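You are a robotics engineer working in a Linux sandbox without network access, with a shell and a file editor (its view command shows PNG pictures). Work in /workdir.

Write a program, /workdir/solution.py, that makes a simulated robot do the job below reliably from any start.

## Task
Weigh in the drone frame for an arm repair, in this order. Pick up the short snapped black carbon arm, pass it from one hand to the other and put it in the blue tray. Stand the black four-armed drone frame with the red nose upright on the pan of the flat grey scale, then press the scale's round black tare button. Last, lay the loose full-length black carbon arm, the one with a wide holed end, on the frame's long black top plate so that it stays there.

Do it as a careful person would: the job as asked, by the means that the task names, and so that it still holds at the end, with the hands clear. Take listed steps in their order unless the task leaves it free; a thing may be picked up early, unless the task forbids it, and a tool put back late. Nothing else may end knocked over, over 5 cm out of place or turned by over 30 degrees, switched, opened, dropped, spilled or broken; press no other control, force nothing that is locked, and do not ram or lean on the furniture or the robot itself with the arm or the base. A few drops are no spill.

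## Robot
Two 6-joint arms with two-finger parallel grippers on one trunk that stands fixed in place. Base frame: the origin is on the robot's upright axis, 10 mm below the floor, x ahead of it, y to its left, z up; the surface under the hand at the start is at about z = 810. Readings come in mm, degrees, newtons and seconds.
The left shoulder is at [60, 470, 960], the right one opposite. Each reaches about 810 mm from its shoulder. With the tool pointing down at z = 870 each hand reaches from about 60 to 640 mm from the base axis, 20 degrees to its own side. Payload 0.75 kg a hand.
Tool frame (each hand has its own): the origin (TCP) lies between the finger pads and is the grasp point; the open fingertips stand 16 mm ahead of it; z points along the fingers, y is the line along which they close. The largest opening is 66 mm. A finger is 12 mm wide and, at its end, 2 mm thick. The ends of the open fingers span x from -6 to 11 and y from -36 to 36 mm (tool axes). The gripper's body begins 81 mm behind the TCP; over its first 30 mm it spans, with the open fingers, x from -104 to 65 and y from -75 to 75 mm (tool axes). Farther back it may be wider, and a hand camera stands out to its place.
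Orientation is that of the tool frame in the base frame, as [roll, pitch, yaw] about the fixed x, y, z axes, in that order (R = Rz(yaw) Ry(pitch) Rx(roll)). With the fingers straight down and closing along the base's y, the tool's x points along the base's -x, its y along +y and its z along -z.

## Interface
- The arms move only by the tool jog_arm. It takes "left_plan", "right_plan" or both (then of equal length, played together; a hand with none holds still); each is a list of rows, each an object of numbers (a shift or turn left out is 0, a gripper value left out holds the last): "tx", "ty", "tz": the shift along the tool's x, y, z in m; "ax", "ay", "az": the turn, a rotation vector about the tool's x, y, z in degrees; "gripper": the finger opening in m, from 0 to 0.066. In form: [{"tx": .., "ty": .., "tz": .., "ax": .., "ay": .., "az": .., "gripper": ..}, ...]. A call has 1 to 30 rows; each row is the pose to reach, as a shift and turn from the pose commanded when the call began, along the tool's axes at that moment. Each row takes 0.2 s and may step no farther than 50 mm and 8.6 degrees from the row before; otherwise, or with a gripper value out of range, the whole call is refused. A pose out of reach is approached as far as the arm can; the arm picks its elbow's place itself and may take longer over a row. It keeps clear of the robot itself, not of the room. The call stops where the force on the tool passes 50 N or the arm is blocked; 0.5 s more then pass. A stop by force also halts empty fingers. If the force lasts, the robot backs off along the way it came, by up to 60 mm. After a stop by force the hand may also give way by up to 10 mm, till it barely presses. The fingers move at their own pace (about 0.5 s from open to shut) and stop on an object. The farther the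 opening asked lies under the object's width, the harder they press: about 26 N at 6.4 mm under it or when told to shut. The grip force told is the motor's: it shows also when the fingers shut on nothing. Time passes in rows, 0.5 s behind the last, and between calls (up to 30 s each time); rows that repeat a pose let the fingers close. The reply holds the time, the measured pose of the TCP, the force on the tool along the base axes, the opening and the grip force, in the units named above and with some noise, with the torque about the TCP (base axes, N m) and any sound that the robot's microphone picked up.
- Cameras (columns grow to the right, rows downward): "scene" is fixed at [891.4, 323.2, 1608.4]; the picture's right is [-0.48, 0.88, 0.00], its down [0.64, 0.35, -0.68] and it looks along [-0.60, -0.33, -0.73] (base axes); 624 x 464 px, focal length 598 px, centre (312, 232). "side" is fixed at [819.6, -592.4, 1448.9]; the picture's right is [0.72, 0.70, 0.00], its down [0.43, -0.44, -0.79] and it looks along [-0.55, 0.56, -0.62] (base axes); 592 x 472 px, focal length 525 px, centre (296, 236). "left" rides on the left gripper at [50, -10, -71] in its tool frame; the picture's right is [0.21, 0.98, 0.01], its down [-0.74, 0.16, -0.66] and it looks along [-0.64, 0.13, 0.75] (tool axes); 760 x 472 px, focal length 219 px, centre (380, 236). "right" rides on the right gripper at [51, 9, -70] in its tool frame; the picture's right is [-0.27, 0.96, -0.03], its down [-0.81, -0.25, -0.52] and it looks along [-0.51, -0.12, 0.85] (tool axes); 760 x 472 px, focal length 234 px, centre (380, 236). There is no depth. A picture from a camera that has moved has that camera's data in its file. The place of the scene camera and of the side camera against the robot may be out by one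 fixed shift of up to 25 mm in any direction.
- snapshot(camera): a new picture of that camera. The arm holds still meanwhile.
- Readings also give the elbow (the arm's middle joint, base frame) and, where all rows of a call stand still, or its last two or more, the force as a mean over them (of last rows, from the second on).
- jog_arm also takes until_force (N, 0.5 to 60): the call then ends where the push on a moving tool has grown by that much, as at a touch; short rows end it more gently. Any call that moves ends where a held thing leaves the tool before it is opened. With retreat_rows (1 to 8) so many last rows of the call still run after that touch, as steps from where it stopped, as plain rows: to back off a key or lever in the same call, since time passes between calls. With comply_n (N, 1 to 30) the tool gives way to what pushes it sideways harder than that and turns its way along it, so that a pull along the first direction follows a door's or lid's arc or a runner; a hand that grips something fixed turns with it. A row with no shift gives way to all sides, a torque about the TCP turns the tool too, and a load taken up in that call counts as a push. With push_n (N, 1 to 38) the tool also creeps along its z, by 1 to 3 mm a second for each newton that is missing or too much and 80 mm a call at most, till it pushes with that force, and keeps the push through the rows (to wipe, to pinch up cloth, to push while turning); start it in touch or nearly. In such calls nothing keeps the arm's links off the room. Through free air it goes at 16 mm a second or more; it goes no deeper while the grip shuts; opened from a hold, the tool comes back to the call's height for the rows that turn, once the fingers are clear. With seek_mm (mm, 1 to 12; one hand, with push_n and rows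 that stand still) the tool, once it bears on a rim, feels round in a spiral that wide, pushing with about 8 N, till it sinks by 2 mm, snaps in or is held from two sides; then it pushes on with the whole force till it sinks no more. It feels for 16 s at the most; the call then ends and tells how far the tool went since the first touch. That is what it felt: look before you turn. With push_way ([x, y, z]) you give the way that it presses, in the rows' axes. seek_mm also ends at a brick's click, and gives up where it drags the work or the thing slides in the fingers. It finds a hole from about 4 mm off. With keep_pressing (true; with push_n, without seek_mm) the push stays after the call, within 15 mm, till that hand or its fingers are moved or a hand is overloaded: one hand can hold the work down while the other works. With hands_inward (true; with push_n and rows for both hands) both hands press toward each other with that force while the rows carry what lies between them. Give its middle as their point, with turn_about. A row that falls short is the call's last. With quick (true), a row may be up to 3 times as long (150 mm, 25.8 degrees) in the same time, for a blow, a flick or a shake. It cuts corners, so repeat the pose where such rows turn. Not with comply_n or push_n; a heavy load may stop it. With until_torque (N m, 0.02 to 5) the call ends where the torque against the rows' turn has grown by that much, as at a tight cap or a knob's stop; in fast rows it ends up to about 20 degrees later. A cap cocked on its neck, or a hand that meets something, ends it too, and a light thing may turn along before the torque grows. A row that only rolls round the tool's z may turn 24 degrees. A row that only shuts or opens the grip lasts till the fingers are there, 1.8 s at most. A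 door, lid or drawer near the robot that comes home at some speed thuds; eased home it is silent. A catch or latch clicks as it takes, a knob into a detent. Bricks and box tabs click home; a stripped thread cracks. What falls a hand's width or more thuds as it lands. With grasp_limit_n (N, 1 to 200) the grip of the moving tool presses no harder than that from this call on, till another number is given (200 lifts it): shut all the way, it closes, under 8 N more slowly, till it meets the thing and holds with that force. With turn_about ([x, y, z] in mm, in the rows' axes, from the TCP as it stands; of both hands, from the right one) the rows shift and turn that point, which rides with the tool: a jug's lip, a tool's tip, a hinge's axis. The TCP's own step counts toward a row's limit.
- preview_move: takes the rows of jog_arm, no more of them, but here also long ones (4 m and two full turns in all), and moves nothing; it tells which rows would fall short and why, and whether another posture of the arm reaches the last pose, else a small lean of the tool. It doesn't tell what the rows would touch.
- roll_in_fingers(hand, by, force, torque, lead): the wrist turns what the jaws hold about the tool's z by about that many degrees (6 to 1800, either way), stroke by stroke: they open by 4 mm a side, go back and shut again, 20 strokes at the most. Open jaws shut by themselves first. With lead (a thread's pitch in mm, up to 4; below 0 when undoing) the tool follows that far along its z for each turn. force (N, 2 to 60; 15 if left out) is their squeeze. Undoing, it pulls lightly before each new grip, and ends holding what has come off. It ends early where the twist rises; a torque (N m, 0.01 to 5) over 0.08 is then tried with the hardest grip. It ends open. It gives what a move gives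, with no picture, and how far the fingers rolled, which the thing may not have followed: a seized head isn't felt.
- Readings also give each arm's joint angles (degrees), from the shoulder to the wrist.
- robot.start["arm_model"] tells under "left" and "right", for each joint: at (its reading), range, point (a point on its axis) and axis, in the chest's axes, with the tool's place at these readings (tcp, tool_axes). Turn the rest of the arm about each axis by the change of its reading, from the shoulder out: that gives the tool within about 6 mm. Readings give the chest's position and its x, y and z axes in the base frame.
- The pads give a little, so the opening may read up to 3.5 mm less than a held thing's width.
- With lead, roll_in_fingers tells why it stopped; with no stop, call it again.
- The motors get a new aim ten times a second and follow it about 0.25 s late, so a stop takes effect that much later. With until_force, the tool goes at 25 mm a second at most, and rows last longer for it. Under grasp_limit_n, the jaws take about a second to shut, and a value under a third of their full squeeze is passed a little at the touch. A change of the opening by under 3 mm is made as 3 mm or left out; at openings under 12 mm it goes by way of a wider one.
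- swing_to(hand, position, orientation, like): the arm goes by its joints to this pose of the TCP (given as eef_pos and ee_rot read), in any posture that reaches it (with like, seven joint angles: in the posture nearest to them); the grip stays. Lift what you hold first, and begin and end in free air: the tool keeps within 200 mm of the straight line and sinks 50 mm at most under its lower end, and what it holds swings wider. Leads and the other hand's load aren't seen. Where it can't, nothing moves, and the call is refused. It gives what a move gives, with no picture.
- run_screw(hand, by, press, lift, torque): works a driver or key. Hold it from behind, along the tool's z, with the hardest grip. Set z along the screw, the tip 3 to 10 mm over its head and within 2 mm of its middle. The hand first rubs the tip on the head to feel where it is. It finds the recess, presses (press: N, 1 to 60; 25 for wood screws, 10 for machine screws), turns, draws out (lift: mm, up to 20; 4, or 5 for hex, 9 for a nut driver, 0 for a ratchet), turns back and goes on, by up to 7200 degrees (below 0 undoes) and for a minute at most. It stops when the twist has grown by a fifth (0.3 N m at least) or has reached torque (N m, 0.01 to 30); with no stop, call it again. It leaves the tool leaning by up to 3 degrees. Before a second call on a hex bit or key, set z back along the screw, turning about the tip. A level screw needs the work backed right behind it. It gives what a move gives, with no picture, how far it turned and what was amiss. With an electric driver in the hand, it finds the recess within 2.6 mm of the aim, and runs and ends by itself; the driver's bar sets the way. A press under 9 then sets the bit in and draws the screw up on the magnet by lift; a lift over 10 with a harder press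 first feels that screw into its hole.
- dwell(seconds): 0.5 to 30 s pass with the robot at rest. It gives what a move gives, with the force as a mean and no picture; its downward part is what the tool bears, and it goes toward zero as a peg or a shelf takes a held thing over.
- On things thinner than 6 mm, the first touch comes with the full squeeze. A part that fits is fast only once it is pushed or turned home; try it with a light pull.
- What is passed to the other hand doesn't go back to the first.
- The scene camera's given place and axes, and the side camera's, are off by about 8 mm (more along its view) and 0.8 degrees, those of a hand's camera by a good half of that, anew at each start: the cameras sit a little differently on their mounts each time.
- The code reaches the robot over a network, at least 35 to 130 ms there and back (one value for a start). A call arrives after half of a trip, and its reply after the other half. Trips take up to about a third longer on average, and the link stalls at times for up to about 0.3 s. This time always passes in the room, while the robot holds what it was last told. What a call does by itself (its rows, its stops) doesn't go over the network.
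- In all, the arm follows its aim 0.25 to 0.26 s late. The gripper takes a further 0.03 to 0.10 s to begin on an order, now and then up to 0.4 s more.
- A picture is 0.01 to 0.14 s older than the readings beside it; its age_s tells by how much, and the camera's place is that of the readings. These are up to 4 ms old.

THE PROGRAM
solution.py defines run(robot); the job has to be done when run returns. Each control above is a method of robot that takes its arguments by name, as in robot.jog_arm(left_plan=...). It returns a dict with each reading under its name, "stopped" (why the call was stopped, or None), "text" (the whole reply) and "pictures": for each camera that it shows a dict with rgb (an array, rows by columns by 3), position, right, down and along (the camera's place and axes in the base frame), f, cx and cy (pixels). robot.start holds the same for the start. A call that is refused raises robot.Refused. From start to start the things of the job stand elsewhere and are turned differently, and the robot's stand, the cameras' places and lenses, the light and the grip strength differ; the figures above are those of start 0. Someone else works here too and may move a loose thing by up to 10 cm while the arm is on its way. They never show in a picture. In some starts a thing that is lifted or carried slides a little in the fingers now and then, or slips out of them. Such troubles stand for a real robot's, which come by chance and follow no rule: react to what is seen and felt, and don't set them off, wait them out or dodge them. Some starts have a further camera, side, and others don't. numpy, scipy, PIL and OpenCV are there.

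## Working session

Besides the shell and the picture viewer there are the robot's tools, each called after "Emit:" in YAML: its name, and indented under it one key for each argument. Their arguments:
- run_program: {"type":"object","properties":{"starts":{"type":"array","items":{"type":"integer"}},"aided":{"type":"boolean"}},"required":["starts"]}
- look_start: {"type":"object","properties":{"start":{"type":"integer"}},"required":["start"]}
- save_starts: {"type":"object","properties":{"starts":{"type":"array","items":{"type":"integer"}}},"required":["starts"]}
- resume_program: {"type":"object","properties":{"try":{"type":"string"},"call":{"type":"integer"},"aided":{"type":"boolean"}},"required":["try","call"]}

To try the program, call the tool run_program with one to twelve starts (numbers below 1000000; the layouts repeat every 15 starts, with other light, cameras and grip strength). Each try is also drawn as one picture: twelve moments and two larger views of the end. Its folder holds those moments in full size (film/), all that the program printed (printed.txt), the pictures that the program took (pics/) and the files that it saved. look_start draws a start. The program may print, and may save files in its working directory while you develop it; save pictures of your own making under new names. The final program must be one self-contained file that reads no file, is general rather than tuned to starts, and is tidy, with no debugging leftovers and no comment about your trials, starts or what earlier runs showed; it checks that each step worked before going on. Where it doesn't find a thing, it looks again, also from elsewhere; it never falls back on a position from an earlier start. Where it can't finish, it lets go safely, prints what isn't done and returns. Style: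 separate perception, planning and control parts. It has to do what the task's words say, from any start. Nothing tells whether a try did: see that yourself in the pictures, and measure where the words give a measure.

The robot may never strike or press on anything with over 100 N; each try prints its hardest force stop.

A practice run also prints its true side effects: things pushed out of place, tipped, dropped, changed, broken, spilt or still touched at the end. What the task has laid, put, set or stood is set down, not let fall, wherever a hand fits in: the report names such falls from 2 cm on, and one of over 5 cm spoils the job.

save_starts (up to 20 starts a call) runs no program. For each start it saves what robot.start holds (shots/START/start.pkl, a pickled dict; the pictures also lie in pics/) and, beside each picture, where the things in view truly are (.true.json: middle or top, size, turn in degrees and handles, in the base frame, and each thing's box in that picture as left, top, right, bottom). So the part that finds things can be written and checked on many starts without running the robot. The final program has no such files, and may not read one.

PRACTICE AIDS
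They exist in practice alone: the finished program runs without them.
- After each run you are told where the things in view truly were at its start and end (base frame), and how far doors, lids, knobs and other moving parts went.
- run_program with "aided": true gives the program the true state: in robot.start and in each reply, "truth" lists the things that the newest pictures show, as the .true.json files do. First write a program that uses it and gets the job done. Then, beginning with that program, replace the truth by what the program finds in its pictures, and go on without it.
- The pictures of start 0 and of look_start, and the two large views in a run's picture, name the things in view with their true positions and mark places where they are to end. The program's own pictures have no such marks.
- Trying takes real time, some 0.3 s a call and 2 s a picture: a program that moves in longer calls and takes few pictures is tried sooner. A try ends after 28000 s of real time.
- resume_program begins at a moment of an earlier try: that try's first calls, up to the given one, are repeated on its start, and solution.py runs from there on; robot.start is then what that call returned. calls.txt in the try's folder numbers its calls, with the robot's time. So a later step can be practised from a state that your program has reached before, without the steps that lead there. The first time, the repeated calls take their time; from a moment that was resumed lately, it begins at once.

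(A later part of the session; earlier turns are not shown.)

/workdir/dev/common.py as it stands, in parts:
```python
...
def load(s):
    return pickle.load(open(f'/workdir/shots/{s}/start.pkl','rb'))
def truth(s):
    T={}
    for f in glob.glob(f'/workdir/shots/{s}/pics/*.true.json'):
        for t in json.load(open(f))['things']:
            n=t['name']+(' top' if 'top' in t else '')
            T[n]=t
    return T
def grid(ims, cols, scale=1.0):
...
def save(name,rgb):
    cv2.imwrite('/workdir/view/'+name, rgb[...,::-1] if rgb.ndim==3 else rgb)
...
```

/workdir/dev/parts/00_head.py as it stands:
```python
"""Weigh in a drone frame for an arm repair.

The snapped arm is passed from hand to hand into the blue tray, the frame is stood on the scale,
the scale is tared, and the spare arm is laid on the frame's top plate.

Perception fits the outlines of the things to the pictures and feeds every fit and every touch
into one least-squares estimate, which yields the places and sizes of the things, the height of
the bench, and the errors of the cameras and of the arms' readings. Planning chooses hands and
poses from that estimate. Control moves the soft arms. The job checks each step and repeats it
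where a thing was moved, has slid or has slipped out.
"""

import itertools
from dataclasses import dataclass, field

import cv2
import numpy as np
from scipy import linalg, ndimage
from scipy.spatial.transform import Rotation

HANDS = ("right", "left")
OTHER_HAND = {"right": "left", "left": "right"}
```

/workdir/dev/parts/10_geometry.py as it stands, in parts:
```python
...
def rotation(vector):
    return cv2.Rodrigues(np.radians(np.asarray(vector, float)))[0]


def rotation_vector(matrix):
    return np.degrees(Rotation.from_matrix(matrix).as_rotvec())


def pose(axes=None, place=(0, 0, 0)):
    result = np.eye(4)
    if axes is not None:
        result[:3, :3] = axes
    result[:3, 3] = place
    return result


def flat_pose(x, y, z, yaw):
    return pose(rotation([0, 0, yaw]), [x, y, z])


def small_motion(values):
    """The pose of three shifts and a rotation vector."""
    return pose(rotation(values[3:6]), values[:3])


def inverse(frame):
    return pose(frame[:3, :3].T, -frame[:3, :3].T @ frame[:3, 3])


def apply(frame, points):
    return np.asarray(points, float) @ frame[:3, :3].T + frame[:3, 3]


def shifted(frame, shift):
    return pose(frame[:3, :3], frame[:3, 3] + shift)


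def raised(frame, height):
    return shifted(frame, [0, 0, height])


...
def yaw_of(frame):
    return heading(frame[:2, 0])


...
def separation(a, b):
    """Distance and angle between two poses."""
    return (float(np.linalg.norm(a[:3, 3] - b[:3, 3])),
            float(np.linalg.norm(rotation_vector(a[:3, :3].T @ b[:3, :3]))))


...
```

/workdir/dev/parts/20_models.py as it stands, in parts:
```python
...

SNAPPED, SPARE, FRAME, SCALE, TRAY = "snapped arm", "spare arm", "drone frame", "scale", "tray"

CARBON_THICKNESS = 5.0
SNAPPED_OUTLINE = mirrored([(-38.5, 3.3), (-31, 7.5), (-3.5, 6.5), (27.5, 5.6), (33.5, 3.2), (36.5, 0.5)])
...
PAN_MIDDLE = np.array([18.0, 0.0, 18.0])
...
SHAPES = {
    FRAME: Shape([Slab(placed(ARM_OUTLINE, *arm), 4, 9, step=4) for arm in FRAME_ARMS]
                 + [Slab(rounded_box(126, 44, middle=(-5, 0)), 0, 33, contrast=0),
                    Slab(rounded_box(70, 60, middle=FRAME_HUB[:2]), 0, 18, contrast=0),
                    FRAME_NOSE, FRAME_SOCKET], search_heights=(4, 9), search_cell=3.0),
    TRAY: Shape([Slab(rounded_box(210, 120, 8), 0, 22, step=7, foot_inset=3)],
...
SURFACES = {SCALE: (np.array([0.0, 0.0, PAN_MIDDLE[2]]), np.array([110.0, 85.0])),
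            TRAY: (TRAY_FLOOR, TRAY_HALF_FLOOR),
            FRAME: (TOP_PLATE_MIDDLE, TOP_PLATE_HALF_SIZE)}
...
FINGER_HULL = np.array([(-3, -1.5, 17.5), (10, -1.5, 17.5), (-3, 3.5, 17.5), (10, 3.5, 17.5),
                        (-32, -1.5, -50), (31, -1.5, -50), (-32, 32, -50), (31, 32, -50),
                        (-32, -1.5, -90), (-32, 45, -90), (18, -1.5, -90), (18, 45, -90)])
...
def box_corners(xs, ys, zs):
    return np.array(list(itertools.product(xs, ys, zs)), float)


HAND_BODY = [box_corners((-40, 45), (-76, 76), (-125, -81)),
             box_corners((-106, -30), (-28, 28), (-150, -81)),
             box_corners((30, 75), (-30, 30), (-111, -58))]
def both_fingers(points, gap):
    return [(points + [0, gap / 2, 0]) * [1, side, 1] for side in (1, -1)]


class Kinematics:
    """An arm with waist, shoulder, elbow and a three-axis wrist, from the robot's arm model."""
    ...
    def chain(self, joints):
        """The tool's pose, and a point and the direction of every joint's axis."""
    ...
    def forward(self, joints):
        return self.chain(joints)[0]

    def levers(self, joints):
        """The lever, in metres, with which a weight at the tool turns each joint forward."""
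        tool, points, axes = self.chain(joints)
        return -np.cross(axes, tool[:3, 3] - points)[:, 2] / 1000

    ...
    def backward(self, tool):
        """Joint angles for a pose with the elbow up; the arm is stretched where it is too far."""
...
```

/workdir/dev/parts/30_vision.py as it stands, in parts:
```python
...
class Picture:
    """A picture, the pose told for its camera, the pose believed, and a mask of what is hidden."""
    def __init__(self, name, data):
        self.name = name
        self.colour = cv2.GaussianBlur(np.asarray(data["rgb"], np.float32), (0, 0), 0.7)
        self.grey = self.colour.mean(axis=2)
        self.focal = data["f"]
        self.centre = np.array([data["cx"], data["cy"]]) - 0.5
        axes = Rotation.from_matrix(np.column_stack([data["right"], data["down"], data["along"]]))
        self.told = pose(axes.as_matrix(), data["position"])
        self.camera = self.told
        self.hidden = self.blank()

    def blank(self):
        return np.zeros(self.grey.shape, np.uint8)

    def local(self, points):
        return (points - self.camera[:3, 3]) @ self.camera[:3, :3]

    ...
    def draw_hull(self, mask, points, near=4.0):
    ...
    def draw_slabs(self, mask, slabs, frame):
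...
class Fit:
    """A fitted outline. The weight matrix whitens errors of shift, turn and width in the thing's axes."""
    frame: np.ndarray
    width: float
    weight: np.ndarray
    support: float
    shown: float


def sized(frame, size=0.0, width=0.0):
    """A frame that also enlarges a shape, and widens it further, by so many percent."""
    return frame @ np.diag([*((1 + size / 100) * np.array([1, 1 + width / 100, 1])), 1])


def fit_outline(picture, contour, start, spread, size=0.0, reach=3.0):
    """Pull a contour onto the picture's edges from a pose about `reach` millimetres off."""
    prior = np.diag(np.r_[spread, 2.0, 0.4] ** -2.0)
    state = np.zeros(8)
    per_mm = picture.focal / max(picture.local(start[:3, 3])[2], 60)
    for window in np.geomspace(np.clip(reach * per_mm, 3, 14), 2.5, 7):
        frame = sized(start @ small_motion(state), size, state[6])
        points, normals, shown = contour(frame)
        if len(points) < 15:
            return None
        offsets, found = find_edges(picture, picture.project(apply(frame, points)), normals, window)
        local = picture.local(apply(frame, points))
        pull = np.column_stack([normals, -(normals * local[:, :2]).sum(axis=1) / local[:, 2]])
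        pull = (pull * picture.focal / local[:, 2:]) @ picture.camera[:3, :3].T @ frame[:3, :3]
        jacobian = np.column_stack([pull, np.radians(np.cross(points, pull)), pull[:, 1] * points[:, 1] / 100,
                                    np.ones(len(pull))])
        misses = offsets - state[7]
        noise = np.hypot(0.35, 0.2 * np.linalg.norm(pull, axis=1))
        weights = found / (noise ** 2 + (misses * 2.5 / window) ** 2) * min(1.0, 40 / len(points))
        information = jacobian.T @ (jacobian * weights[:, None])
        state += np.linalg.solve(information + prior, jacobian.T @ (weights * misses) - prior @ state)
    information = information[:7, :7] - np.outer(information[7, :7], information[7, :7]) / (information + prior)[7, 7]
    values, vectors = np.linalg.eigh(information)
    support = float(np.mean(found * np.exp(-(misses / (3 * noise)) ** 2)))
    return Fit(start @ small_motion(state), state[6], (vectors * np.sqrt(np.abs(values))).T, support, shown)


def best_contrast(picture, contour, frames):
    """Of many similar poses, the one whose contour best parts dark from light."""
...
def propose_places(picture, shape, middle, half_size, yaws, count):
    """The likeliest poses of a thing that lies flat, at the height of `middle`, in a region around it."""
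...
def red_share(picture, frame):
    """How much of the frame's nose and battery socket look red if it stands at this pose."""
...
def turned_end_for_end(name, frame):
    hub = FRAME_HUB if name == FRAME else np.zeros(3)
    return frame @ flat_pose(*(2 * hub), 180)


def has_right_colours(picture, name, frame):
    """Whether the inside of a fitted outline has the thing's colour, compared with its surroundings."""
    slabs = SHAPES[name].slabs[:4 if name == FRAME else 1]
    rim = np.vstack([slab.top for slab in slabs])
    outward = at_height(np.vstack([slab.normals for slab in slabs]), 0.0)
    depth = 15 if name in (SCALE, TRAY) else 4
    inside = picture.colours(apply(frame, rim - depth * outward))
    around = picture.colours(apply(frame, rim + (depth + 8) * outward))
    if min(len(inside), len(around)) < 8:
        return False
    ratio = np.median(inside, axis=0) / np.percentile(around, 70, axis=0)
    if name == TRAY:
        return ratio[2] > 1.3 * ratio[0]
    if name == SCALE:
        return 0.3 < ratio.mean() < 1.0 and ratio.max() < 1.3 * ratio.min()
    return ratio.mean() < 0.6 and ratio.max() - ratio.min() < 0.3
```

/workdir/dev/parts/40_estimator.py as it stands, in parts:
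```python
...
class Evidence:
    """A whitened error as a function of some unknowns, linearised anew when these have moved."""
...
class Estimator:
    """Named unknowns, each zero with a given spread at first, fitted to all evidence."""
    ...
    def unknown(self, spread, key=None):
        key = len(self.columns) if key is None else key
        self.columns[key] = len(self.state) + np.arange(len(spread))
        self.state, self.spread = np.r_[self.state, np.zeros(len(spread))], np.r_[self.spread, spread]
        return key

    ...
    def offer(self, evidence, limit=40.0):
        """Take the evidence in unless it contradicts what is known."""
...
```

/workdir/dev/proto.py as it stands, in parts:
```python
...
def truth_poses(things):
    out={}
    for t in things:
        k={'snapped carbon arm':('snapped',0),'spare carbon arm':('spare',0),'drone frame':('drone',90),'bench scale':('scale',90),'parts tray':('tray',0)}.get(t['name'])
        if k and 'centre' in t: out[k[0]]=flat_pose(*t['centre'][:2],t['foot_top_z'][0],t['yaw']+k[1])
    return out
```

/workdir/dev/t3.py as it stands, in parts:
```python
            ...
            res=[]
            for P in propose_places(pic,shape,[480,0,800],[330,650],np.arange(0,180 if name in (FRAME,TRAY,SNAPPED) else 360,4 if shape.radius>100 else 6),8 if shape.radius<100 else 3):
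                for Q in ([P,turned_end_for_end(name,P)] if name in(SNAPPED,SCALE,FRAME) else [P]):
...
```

View /workdir/view/a.png

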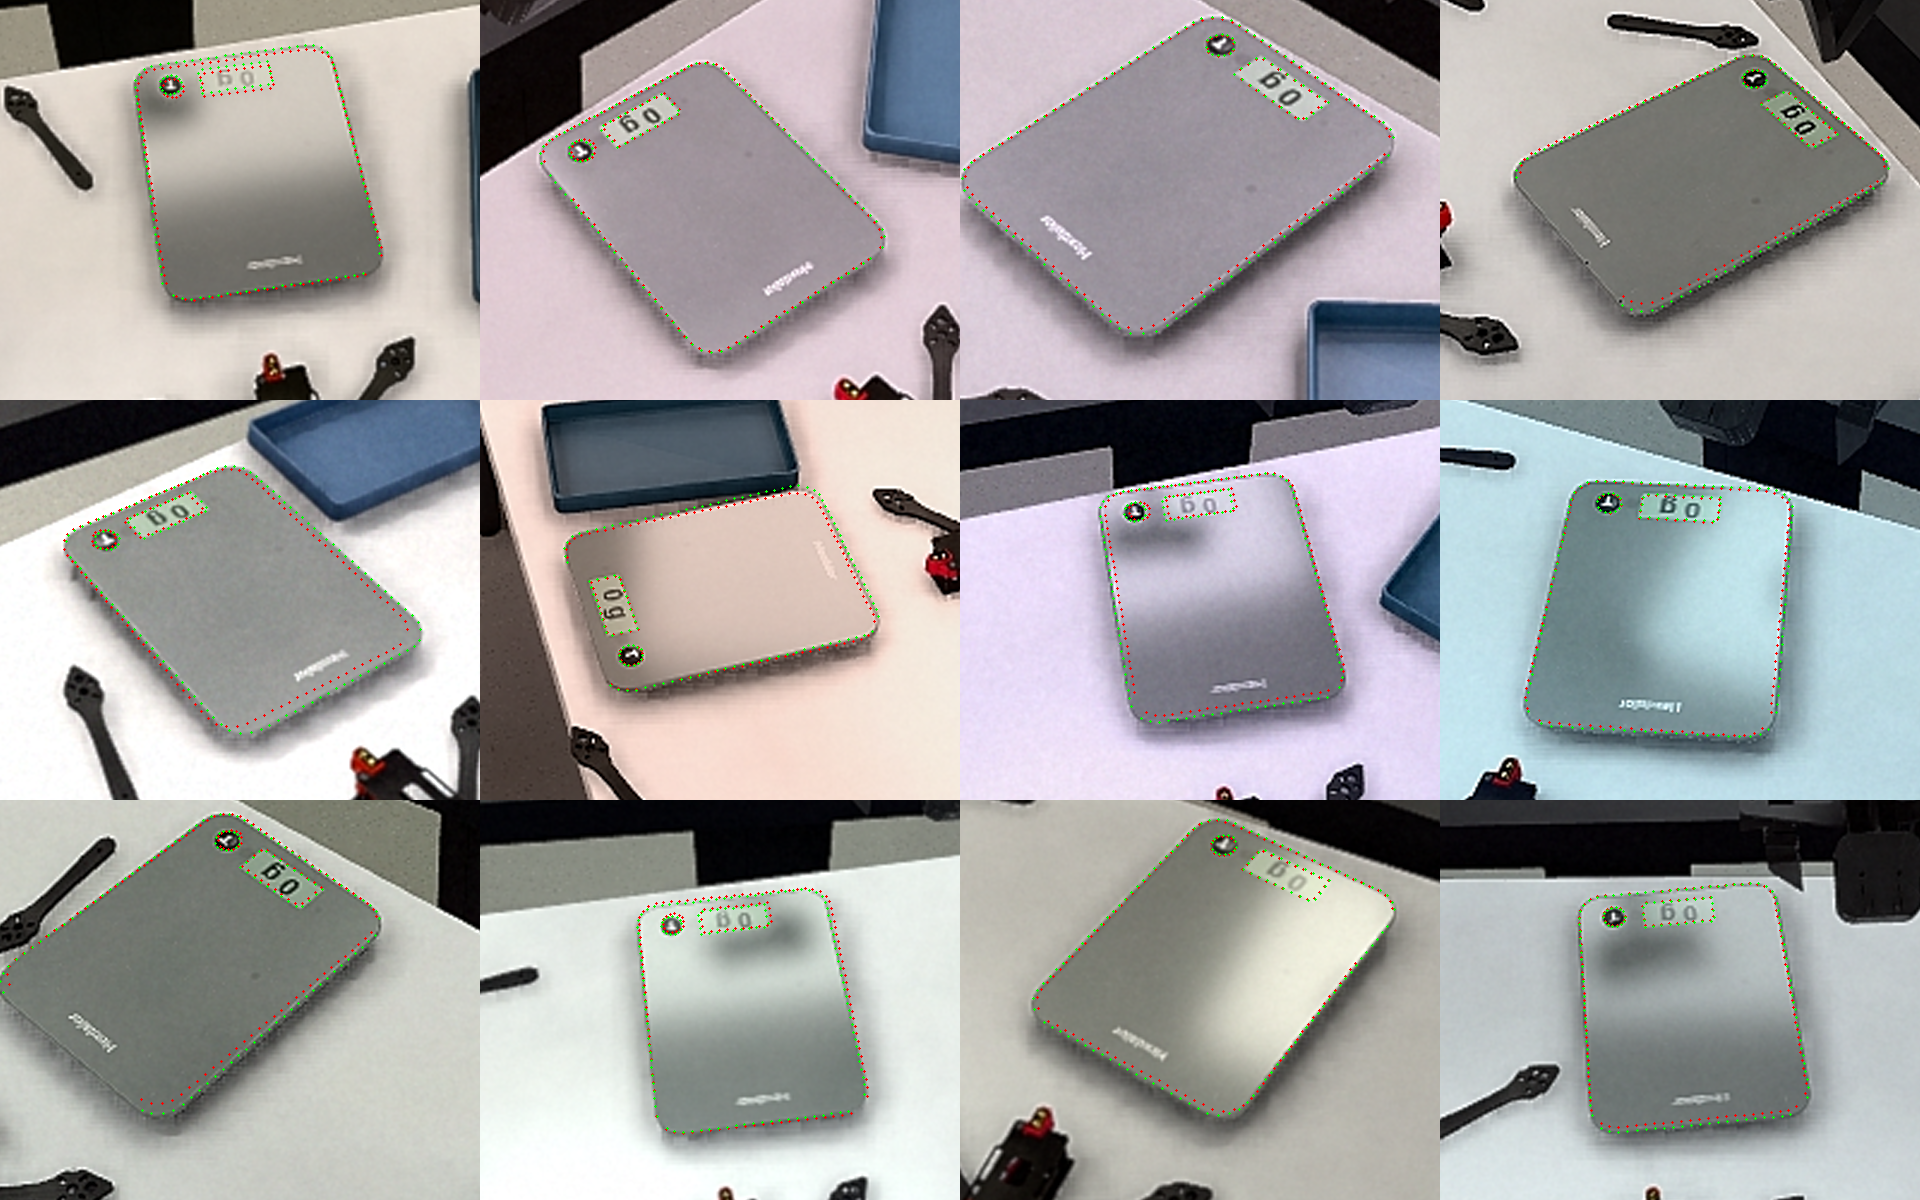

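```bash
cd /workdir/dev; sed -i 's/180 if name in (FRAME,TRAY,SNAPPED) else 360/360 if name==SPARE else 180/; s/\[480,0,800\],\[330,650\]/[500,0,800],[300,600]/' t3.py; (python3 t3.py 0 20 > o1.txt &  python3 t3.py 20 40 > o2.txt; wait); cat o1.txt o2.txt
```

```text
18 side  | scale  18    1 s0.75/0.53 2
20 scene | scale  14   -0 s0.74/0.54 3
22 side  | drone  28    0 s0.66/0.66 r0.7/0.2 3
24 side  | spare 643  -61 s0.80/0.83 !! 3
300035 side  | scale 167    0 s0.33/0.35 !! 2
```

```bash
cd /workdir/dev; python3 -c "
from common import *
save('a.png',grid([load(s)['pictures'][c]['rgb'] for s,c in [(22,'side'),(24,'side'),(300035,'side'),(11,'scene'),(24,'scene'),(300035,'scene')]],3))"
```

```text
(no output)
```

View /workdir/view/a.png

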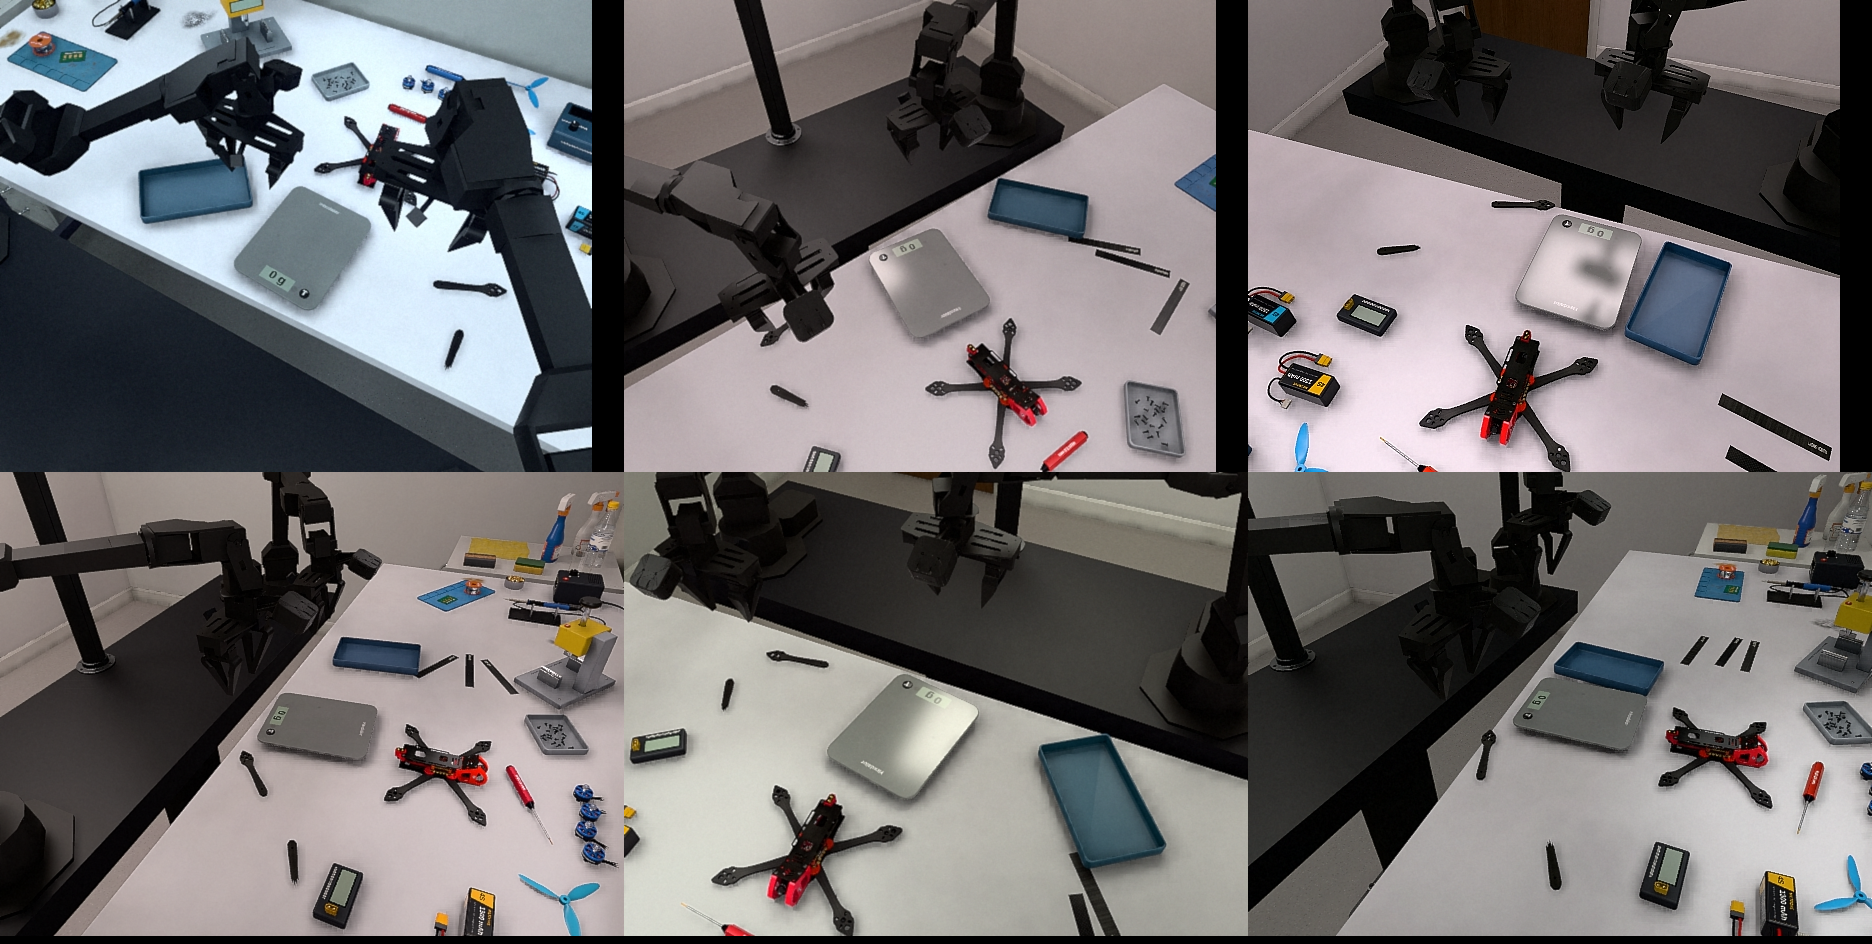

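```bash
cd /workdir/dev; cat kin.py | head -60; python3 -c "
from common import *
st=load(0); p=st['pictures']['left']; print({k:v for k,v in p.items() if k!='rgb'}); print([k for k in st]); print(st['text'][:600])
"; cat fingerfit.py | tail -25
```

```text
import numpy as np, pickle
from scipy.spatial.transform import Rotation as Rot
np.set_printoptions(precision=2,suppress=True,linewidth=200)
def rotv(v): return Rot.from_rotvec(np.radians(v)).as_matrix()
def logr(R): return np.degrees(Rot.from_matrix(R).as_rotvec())
def pose(R,p):
    T=np.eye(4); T[:3,:3]=R; T[:3,3]=p; return T
def read_pose(r,h): return pose(Rot.from_euler('xyz',r[h+'_ee_rot'],degrees=True).as_matrix(), r[h+'_eef_pos'])
DOWN=np.diag([-1.,1,-1])
class Kin:
    def __init__(s,st,h):
        m=st['arm_model'][h]; s.idx=[0,1,3,4,5,6]
        c=np.array([0,0,960.])
        s.at=np.array(m['at'])[s.idx]; s.rng=np.array(m['range'])[s.idx]
        s.pt=np.array(m['point'])[s.idx]+c; s.ax=np.array(m['axis'])[s.idx]; s.ax/=np.linalg.norm(s.ax,axis=1)[:,None]
        U,_,V=np.linalg.svd(np.array(m['tool_axes']).T)
        s.T0=pose(U@V,np.array(m['tcp'])+c)
    def fk(s,q,jac=False):
        T=np.eye(4); A=[];P=[]
        for i in range(6):
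            A.append(T[:3,:3]@s.ax[i]); P.append(T[:3,:3]@s.pt[i]+T[:3,3])
            R=rotv(s.ax[i]*(q[i]-s.at[i])); T=T@pose(R,s.pt[i]-R@s.pt[i])
        T=T@s.T0
        if not jac: return T
        A=np.array(A);P=np.array(P)
        return T,np.vstack([np.cross(A,T[:3,3]-P).T*np.pi/180,A.T])
    def ik(s,T,q):
        q=np.array(q,float); W=np.array([1,1,1,3,3,3.])
        for i in range(60):
            F,J=s.fk(q,True); e=np.r_[T[:3,3]-F[:3,3],logr(T[:3,:3]@F[:3,:3].T)]*W; J=J*W[:,None]
            if np.linalg.norm(e)<0.01: return q,True
            d=np.linalg.solve(J.T@J+1e-3*np.eye(6),J.T@e); d*=min(1,15/np.abs(d).max())
            q=np.clip(q+d,s.rng[:,0],s.rng[:,1])
        return q,False
def rows(T0,Ts,g=None):
    out=[]
    for T in Ts:
        D=np.linalg.inv(T0)@T; t=D[:3,3]/1000; a=logr(D[:3,:3])
        r=dict(tx=t[0],ty=t[1],tz=t[2],ax=a[0],ay=a[1],az=a[2])
        if g is not None: r['gripper']=g
        out.append({k:float(v) for k,v in r.items()})
    return out
def interp(A,B,n):
    a=logr(A[:3,:3].T@B[:3,:3])
    return [pose(A[:3,:3]@rotv(a*k/n),A[:3,3]+(B[:3,3]-A[:3,3])*k/n) for k in range(1,n+1)]
def swing(robot,h,T):
    return robot.swing_to(hand=h,position=[float(x) for x in T[:3,3]],orientation=[float(x) for x in Rot.from_matrix(T[:3,:3]).as_euler('xyz',degrees=True)])
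{'position': array([ 294.2,   73.3, 1087.3]), 'right': array([-0.2048,  0.9788,  0.0039]), 'down': array([0.7435, 0.153 , 0.6509]), 'along': array([ 0.6366,  0.1361, -0.7591]), 'f': 218.7, 'cx': 380.0, 'cy': 236.0, 'age_s': 0.048}
['stopped', 'text', 'clock', 'left_eef_pos', 'left_ee_rot', 'left_wrist_force', 'left_torque', 'left_finger_gap', 'left_gripper_force', 'left_joint angles', 'left_elbow', 'right_eef_pos', 'right_ee_rot', 'right_wrist_force', 'right_torque', 'right_finger_gap', 'right_gripper_force', 'right_joint angles', 'right_elbow', 'chest position', 'chest axes', 'pictures', 'arm_model']
clock: 0.0
left_eef_pos: [343.7, 83.9, 1016.2]
left_ee_rot: [179.4, -0.5, 180.0]
left_wrist_force: [0.5, -0.6, 0.7]
left_torque: [0.06, 0.02, 0.04]
left_finger_gap: 66.0
left_gripper_force: 0.1
left_joint angles: [53.7, 25.3, 0.0, 62.7, 0.1, 92.8, 53.6]
left_elbow: [168.0, 323.1, 1205.9]
right_eef_pos: [307.3, -176.2, 1062.8]
right_ee_rot: [-179.3, -0.4, -180.0]
right_wrist_force: [0.2, -0.6, -0.1]
right_torque: [0.03, -0.04, -0.02]
right_finger_gap: 66.0
right_gripper_force: 0.0
right_joint angles: [49.9, 5.3, 0.0, 83.0, -0.1, 92.6, 49.9]
right_elbow: [116.1, -403.0, 1253.0]
chest position: [
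    d['sm']=sm[ok]; d['uv']=(uv+n*t[k][:,None])[ok]
def res(d,g,dd): return np.r_[((pr(d,pts(d['sm'],g),dd)-d['uv'])*d['sm'][:,4:]).sum(1)/0.5,dd/[2.8,2.8,5.6,.4,.4,.4]]
g=g0
for d in D:
    sm=samples(d,g,d['d']); X=pts(sm,g); best=-1e9
    for dx in np.arange(-7,7.1,1):
        for dy in np.arange(-7,7.1,1):
            for dz in np.arange(-14,14.1,2):
                dd=np.array([dx,dy,dz,0,0,0]); Y=(X-d['c'])@d['R'].T-dd[:3]; uv=Y[:,:2]/Y[:,2:]*d['f']+[379.5,235.5]
                sc=np.clip(smp(d['g'],uv+3*sm[:,4:])-smp(d['g'],uv-3*sm[:,4:]),-50,50)@(X[:,2]+30)
                if sc>best: best=sc; d['d']=dd
for it,L in enumerate([6,4,3,3,2,2,2,2]):
    H=0;b=0
    for d in D:
        meas(d,g,L); d['d']=least_squares(lambda x:res(d,g,x),d['d'],loss='soft_l1',f_scale=2).x
        r=res(d,g,d['d']); w=1/np.sqrt(1+(r/2)**2); w[-6:]=1
        Jg=np.array([(res(d,g+1e-3*e,d['d'])-r)/1e-3 for e in np.eye(len(g))]).T*w[:,None]
        Jd=np.array([(res(d,g,d['d']+1e-3*e)-r)/1e-3 for e in np.eye(6)]).T*w[:,None]
        P=np.eye(len(r))-Jd@np.linalg.pinv(Jd); H=H+Jg.T@P@Jg; b=b+Jg.T@P@(r*w); d['J']=(Jg,Jd,r*w)
    dg=-np.linalg.solve(H+0.1*np.eye(len(g)),b); g=g+dg
    for d in D: Jg,Jd,r=d['J']; d['d']=d['d']-np.linalg.pinv(Jd)@(r+Jg@dg)
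    print(it,g,np.mean([np.median(abs(res(d,g,d['d'])[:-6]))*.5 for d in D]),np.mean([len(d['sm']) for d in D]))
print(np.sqrt(np.diag(np.linalg.inv(H+0.01*np.eye(len(g))))))
A=np.array([d['d'] for d in D]); print(A.mean(0),A.std(0),abs(A).max(0)); print([len(d['sm']) for d in D])
pickle.dump((g,[(d['s'],d['h'],d['d']) for d in D]),open('finger.pkl','wb'))
```

```bash
cd /workdir/dev; cat > parts/50_world.py <<'E'
# ======================================================================
# Perception, part 3: the belief about the robot and the things
# ======================================================================

BENCH_GUESS = 805.0
ARM_SPREAD = [1.5, 1.5, 1.5, 3, 3, 3, 15, 15, 15, 1.5]
PLAY_SPREAD = [0.12, 0.15, 0.15, 0.25, 0.25, 0.25]
HAND_MOUNT_SPREAD = [2.8, 2.8, 5.6, 0.45, 0.45, 0.45]
FIXED_MOUNT_SPREAD = [15, 15, 18, 0.9, 0.9, 0.9]
FLAT_SPREAD = [200, 200, 0.5, 0.4, 0.4, 90]
LEANING_SPREAD = [200, 200, 10, 8, 12, 90]
HELD_SPREAD = [5, 1, 4, 6, 10, 4]


@dataclass
class Posture:
    """An arm's readings at one moment, and the unknown play of its joints there."""
    hand: str
    told: np.ndarray
    joints: np.ndarray
    gap: float
    play: int


@dataclass
class Place:
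    """A thing's pose over the bench or in a hand: a first guess, and the unknown that corrects it."""
    guess: np.ndarray
    correction: int
    hand: str = None


def read_pose(reply, hand):
    axes = Rotation.from_euler("xyz", reply[f"{hand}_ee_rot"], degrees=True).as_matrix()
    return pose(axes, reply[f"{hand}_eef_pos"])


class World:
    """Where the hands, the cameras and the things truly are, as far as is known."""

    def __init__(self, start):
        chest = pose(np.transpose(start["chest axes"]), start["chest position"])
        self.kinematics = {hand: Kinematics(start["arm_model"][hand], chest) for hand in HANDS}
        self.estimate = Estimator()
        self.postures, self.brackets, self.places, self.handled = {}, {}, {}, set()
        self.estimate.unknown([25], "bench")
        for name in SHAPES:
            self.estimate.unknown([2, 2], name)
        for camera in start["pictures"]:
            self.estimate.unknown(HAND_MOUNT_SPREAD if camera in HANDS else FIXED_MOUNT_SPREAD, (camera, "mount"))
        for hand in HANDS:
            self.estimate.unknown(ARM_SPREAD, hand)
            self.brackets[hand] = inverse(read_pose(start, hand)) @ Picture(hand, start["pictures"][hand]).told
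            self._note_posture(hand, read_pose(start, hand), start[f"{hand}_finger_gap"], fresh_play=True)

    def _note_posture(self, hand, told, gap, fresh_play=False):
        play = self.estimate.unknown(PLAY_SPREAD) if fresh_play else self.postures[hand].play
        self.postures[hand] = Posture(hand, told, self.kinematics[hand].backward(told), gap, play)

    def note_readings(self, reply):
        for hand in HANDS:
            self._note_posture(hand, read_pose(reply, hand), reply[f"{hand}_finger_gap"])

    def note_picture(self, camera, data):
        picture = Picture(camera, data)
        if camera in HANDS:
            told = picture.told @ inverse(self.brackets[camera])
            self._note_posture(camera, told, self.postures[camera].gap, fresh_play=True)
        picture.postures = dict(self.postures)
        return picture

    @property
    def bench(self):
        return BENCH_GUESS + self.estimate["bench"][0]

    def _joint_errors(self, posture, joints):
        errors = self.estimate[posture.hand]
        return errors[:6] + errors[9] * self.kinematics[posture.hand].levers(joints) + self.estimate[posture.play]

    def tool(self, hand, postures=None):
        posture = (postures or self.postures)[hand]
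        joints = posture.joints + self._joint_errors(posture, posture.joints)
        return shifted(self.kinematics[hand].forward(joints), self.estimate[hand][6:9])

    def joints_for(self, hand, tool):
        """What the joints read when the tool truly is at this pose."""
        joints = self.kinematics[hand].backward(shifted(tool, -self.estimate[hand][6:9]))
        return joints - self._joint_errors(self.postures[hand], joints)

    def lens(self, hand):
        return self.brackets[hand] @ small_motion(self.estimate[hand, "mount"])

    def camera(self, picture):
        if picture.name in HANDS:
            return self.tool(picture.name, picture.postures) @ self.lens(picture.name)
        return picture.told @ small_motion(self.estimate[picture.name, "mount"])

    def _frame_at(self, place, postures):
        correction = small_motion(self.estimate[place.correction])
        if place.hand:
            return self.tool(place.hand, postures) @ correction @ place.guess
        return raised(place.guess @ correction, self.bench)

    def frame(self, name):
        return self._frame_at(self.places[name], self.postures)

    def point(self, name, local):
        """Where a point of a thing's nominal shape is."""
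        return apply(sized(self.frame(name), *self.estimate[name]), local)

    def holder(self, name):
        return self.places[name].hand

    def held_by(self, hand):
        return next((name for name, place in self.places.items() if place.hand == hand), None)

    def grip(self, name):
        """The pose of the tool in the axes of the thing that it holds."""
        return inverse(self.frame(name)) @ self.tool(self.holder(name))

    def surface_under(self, name, point):
        """The height over the bench of whatever would bear a thing at this point."""
        height = 0.0
        for other, (middle, half_size) in SURFACES.items():
            if name in CARBON and other != name and other in self.places and not self.holder(other):
                if (np.abs(apply(inverse(self.frame(other)), point) - middle)[:2] < half_size).all():
                    height = max(height, self.point(other, middle)[2] - self.bench)
        return height

    def _flat_place(self, name, frame):
        guess = flat_pose(*frame[:2, 3], self.surface_under(name, frame[:3, 3]), yaw_of(frame))
        return Place(guess, self.estimate.unknown(FLAT_SPREAD))

    def note_release(self, name):
        self.places[name] = self._flat_place(name, self.frame(name))

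    def note_grasp(self, name, hand):
        """The fingers have squared and centred the thing between them."""
        guess = inverse(self.tool(hand)) @ self.frame(name)
        across = guess[:3, 1] * np.sign(guess[1, 1])
        guess = pose(rotation(np.degrees(np.cross(across, [0, 1, 0])))) @ guess
        guess[1, 3] = 0.0
        self.places[name] = Place(guess, self.estimate.unknown(HELD_SPREAD), hand)
        self.handled.add(name)

    def _offer(self, picture, fit, keys, frame, sizes):
        seen, assumed_size = inverse(picture.camera) @ fit.frame, sizes()[0]

        def error():
            expected = inverse(self.camera(picture)) @ frame()
            size, width = sizes()
            expected[:3, 3] *= (100 + assumed_size) / (100 + size)
            miss = inverse(seen) @ expected
            return fit.weight @ np.r_[miss[:3, 3], rotation_vector(miss[:3, :3]), width - fit.width]

        return self.estimate.offer(Evidence([(picture.name, "mount"), *keys], error))

    def note_fingers(self, picture, fit):
        return self._offer(picture, fit, [], lambda: self.tool(picture.name, picture.postures), lambda: (0, 0))

    def _places_for(self, name, frame, may_have_moved):
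        """The places that could explain a sighting, the likeliest first."""
        known = self.places.get(name)
        if known and np.less(separation(frame, self.frame(name)), (120, 30)).all():
            yield known
        if may_have_moved and known and known.hand:
            yield Place(known.guess, self.estimate.unknown(np.multiply(HELD_SPREAD, 1.5)), known.hand)
        elif may_have_moved:
            yield self._flat_place(name, frame)
            if name in self.handled:
                yield Place(flat_pose(*frame[:2, 3], 12, yaw_of(frame)), self.estimate.unknown(LEANING_SPREAD))

    def note_sighting(self, picture, name, fit, may_have_moved):
        """Take in a fitted outline; returns whether any place of the thing agrees with it."""
        for place in self._places_for(name, fit.frame, may_have_moved):
            keys = [name, "bench", place.correction]
            for hand in HANDS:
                if (hand == picture.name) != (hand == place.hand):
                    keys += [hand, picture.postures[hand].play]
            if self._offer(picture, fit, keys, partial(self._frame_at, place, picture.postures),
                           lambda: self.estimate[name]):
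                self.places[name] = place
                return True
        return False

    def robot_hulls(self, picture):
        """Convex pieces of the robot that may hide something in a picture."""
        for hand, posture in picture.postures.items():
            tool = self.tool(hand, picture.postures)
            yield from (apply(tool, finger) for finger in both_fingers(FINGER_HULL, posture.gap))
            if hand != picture.name:
                yield from (apply(tool, box) for box in HAND_BODY)
                knots = [*self.kinematics[hand].chain(posture.joints)[1][[1, 2, 4]], apply(tool, [0, 0, -130])]
                thickness = box_corners(*[(-30, 30)] * 3)
                yield from (np.vstack([a + thickness, b + thickness]) for a, b in zip(knots, knots[1:]))


E
cat > parts/60_eyes.py <<'E'
# ======================================================================
# Perception, part 4: looking for things
# ======================================================================

WORK_MIDDLE, WORK_HALF_SIZE = (500.0, 0.0), (310.0, 620.0)
NEARBY = 130.0


def motion_grid(*ranges):
    return np.array([small_motion(values) for values in itertools.product(*ranges)])


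class Eyes:
    """Takes pictures, finds things in them and tells the world about it."""

    def __init__(self, robot, world):
        self.robot, self.world = robot, world
        self.fixed = [camera for camera in robot.start["pictures"] if camera not in HANDS]
        self.finger_sightings = dict.fromkeys(HANDS, 0)
        self.false_leads = {name: [] for name in SHAPES}
        self.mount_errors = motion_grid(range(-8, 9), range(-8, 9), range(-14, 15, 2), [0], [0], [0])
        self.slides = motion_grid(range(-20, 21, 2), [-1, 0, 1], range(-12, 13, 3), [0], range(-30, 31, 6), [-3, 0, 3])

    def take(self, camera):
        return self.world.note_picture(camera, self.robot.snapshot(camera=camera)["pictures"][camera])

    def _prepare(self, picture, name):
        """Give the picture its believed camera, and mask what could be taken for part of the thing."""
        picture.camera = self.world.camera(picture)
        mask = picture.blank()
        for hull in self.world.robot_hulls(picture):
            picture.draw_hull(mask, hull)
        for other in self.world.places:
            if other != name and other in CARBON:
                picture.draw_slabs(mask, SHAPES[other].slabs, self.world.frame(other))
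        picture.hidden = cv2.dilate(mask, np.ones((5, 5), np.uint8))

    def _check_mount(self, picture):
        """Learn from the outline of the fingertips how a hand's camera sits."""
        hand = picture.name
        if hand not in HANDS or self.finger_sightings[hand] >= 3 or self.world.held_by(hand):
            return
        picture.camera = self.world.camera(picture)
        contour = partial(finger_contour, picture, picture.postures[hand].gap)
        tools = picture.camera @ self.mount_errors @ inverse(self.world.lens(hand))
        fit = fit_outline(picture, contour, best_contrast(picture, contour, tools), [4, 4, 4, 0.5, 0.5, 0.5, 0.3])
        if fit and fit.support > 0.6:
            self.finger_sightings[hand] += self.world.note_fingers(picture, fit)

    def _fits(self, picture, name, starts):
        """The believable fits from these first guesses."""
        tilt = 10 if name in self.world.handled else 3
        contour = partial(slab_contour, picture, SHAPES[name])
        fits = [fit_outline(picture, contour, start, [15, 15, 15, tilt, tilt, 8, 2], self.world.estimate[name][0],
                            reach=3.5 * SHAPES[name].search_cell) for start in starts]
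        return [fit for fit in fits if fit and fit.support > 0.65 and fit.shown > 0.25
                and has_right_colours(picture, name, fit.frame)]

    def _candidates(self, picture, name, middle, half_size):
        shape = SHAPES[name]
        yaws = np.arange(0, 360 if name == SPARE else 180, 4 if shape.radius > 100 else 6)
        starts = []
        for height in (0, PAN_MIDDLE[2]) if name in self.world.handled else (0,):
            starts += propose_places(picture, shape, [*middle, self.world.bench + height], half_size, yaws,
                                     8 if max(half_size) > 5 * shape.radius else 3)
        if name in (SNAPPED, SCALE, FRAME):
            starts += [turned_end_for_end(name, start) for start in starts]
        return self._fits(picture, name, starts)

    def _follow(self, picture, name, radius):
        """Look for a thing at its believed place, and then within a radius of it."""
        self._prepare(picture, name)
        believed, hand = self.world.frame(name), self.world.holder(name)
        fits = self._fits(picture, name, [believed])
        if radius and not any(fit.support > 0.92 for fit in fits):
            if hand:
                slid = self.world.tool(hand) @ self.slides @ inverse(self.world.grip(name))
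                contour = partial(slab_contour, picture, SHAPES[name])
                fits += self._fits(picture, name, [best_contrast(picture, contour, slid)])
            else:
                fits += self._candidates(picture, name, believed[:2, 3], (radius, radius))
        for fit in sorted(fits, key=lambda fit: -fit.merit)[:3]:
            convincing = fit.support > 0.75 and fit.shown > (0.25 if hand else 0.45)
            if (radius or fit.support > 0.8) and self.world.note_sighting(picture, name, fit, convincing):
                return True
        return False

    def study(self, pictures, wanted):
        """Measure what the pictures show, searching nearby for the wanted things; returns those seen."""
        seen = set()
        for picture in pictures:
            self._check_mount(picture)
            for name in SHAPES:
                if name in self.world.places and self._follow(picture, name, NEARBY if name in wanted else 0):
                    seen.add(name)
        return seen

    def look(self, cameras, wanted):
        return self.study([self.take(camera) for camera in cameras], wanted)

    def search(self, pictures, name):
        """Look for a thing all over the bench."""
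        finds = []
        for picture in pictures:
            self._prepare(picture, name)
            for fit in self._candidates(picture, name, WORK_MIDDLE, WORK_HALF_SIZE):
                mm_per_pixel = picture.local(fit.frame[:3, 3])[2] / picture.focal
                doubts = sum(separation(fit.frame, lead)[0] < 40 for lead in self.false_leads[name])
                if fit.support > 0.72 and fit.shown > 0.5:
                    finds.append((fit.merit - 0.03 * mm_per_pixel - 0.2 * doubts, picture, fit))
        finds.sort(key=lambda find: -find[0])
        return any(self.world.note_sighting(picture, name, fit, True) for _, picture, fit in finds)


E
python3 - <<'E'
p='/workdir/dev/parts/30_vision.py'; s=open(p).read()
s=s.replace('''        self.hidden = self.blank()
''','''        self.hidden = self.blank()
        self.postures = {}
''')
s=s.replace('''    shown: float

''','''    shown: float

    @property
    def merit(self):
        return self.support * self.shown ** 0.25

''')
s=s.replace("np.r_[spread, 2.0, 0.4] ** -2.0","np.r_[spread, 0.4] ** -2.0")
s=s.replace('''    if min(len(inside), len(around)) < 8:
        return False
''','''    if min(len(inside), len(around)) < 8:
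        return False
    if name == FRAME and red_share(picture, turned_end_for_end(name, frame)) > red_share(picture, frame) + 0.1:
        return False
''')
s=s.replace("0.3 < ratio.mean() < 1.0 and","0.3 < ratio.mean() < 1.2 and")
open(p,'w').write(s)
p='/workdir/dev/parts/20_models.py'; s=open(p).read()
s=s.replace('''"scale", "tray"
''','''"scale", "tray"
CARBON = (SNAPPED, SPARE, FRAME)
''')
open(p,'w').write(s)
p='/workdir/dev/parts/00_head.py'; s=open(p).read()
s=s.replace("from dataclasses import dataclass, field\n","from dataclasses import dataclass\nfrom functools import partial\n")
open(p,'w').write(s)
E
cat > t5.py <<'E'
import sys,time,os,glob
exec(''.join(open(f).read() for f in sorted(glob.glob('/workdir/dev/parts/[0-6]*.py'))))
from common import load,truth,grid,save
from proto import truth_poses
np.set_printoptions(precision=1,suppress=True,linewidth=200)
S=sorted(int(x) for x in os.listdir('../shots'))
NM=dict(snapped=SNAPPED,spare=SPARE,drone=FRAME,scale=SCALE,tray=TRAY)
class R: pass
sur=[]
_s=Estimator.surprise
def surprise(self,e):
    v=_s(self,e); sur.append(round(v)); return v
Estimator.surprise=surprise
for s in S[int(sys.argv[1]):int(sys.argv[2])]:
    r=R(); r.start=st=load(s); W={NM[k]:v for k,v in truth_poses(truth(s).values()).items()}; t=time.time(); sur.clear()
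    w=World(st); e=Eyes(r,w); pics={c:w.note_picture(c,d) for c,d in st['pictures'].items()}
    line=f'{s} '
    for n in SHAPES:
        if not e.search([pics[c] for c in e.fixed],n): line+=' NO '+n
    for c in e.fixed+list(HANDS):
        seen=e.study([pics[c]],SHAPES); line+=f' {c[:2]}:'+''.join(n[1] if n in seen else '-' for n in SHAPES)
    A=np.array([w.frame(n)[:2,3] for n in W if n in w.places]);B=np.array([W[n][:2,3] for n in W if n in w.places])
    A=(A-A.mean(0))@[1,1j];B=(B-B.mean(0))@[1,1j];z=(B*A.conj()).sum();res=abs(A*z/abs(z)-B)
    print(line,list(e.finger_sightings.values()),'res',res.max().round(1),'sur',max(sur),int(np.median(sur)),'sz',np.array([w.estimate[n][0] for n in SHAPES]),round(time.time()-t),'s',flush=True)
E
python3 t5.py 0 10
```

```text
0  sc:rrcpn si:rrcpn ri:rrcpn le:-rcp- [1, 1] res 1.6 sur 13 1 sz [ 1.2 -0.5 -0.3  0.7 -1.4] 7 s
1  sc:rrcpn si:rrcpn ri:rrcpn le:-rcpn [1, 1] res 1.4 sur 17 1 sz [ 1.3 -0.1 -0.2  1.1 -1.3] 8 s
2  sc:rrcpn si:rrcpn ri:----n le:r-cp- [1, 1] res 16.1 sur 122 2 sz [ 1.5 -0.8  0.5  1.1 -1.8] 8 s
3  sc:rrcpn si:rrcpn ri:r-cpn le:rrcpn [1, 1] res 0.5 sur 33 1 sz [ 1.1  0.4  0.2  0.6 -1.8] 8 s
4  sc:rrcpn si:rrcpn ri:r-cpn le:rrcp- [1, 1] res 0.5 sur 19 1 sz [ 0.9  0.5 -0.   0.6 -1.9] 8 s
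5  sc:rrcpn si:rrcpn ri:---pn le:rrcp- [1, 1] res 16.0 sur 32 2 sz [ 1.4 -0.3  0.7  1.2 -3.4] 9 s
6  sc:rrcpn si:rrcpn ri:--cpn le:rrcpn [1, 1] res 1.0 sur 62 1 sz [ 1.1 -0.  -0.3  1.2 -1.4] 9 s
7  sc:rrcpn si:rrcpn ri:r-cpn le:rrcp- [1, 1] res 1.8 sur 23 2 sz [ 1.2 -1.1 -0.1  1.1 -1.9] 9 s
8  sc:rrcpn si:rrcpn ri:rrcpn le:rrc-n [1, 1] res 2.5 sur 158 2 sz [ 1.4 -0.1  0.3  1.3 -1.6] 10 s
9  sc:rrcpn si:rrcpn ri:---pn le:rrcpn [1, 1] res 14.8 sur 8 1 sz [ 0.5  0.2 -0.1  0.1 -1.9] 10 s
```

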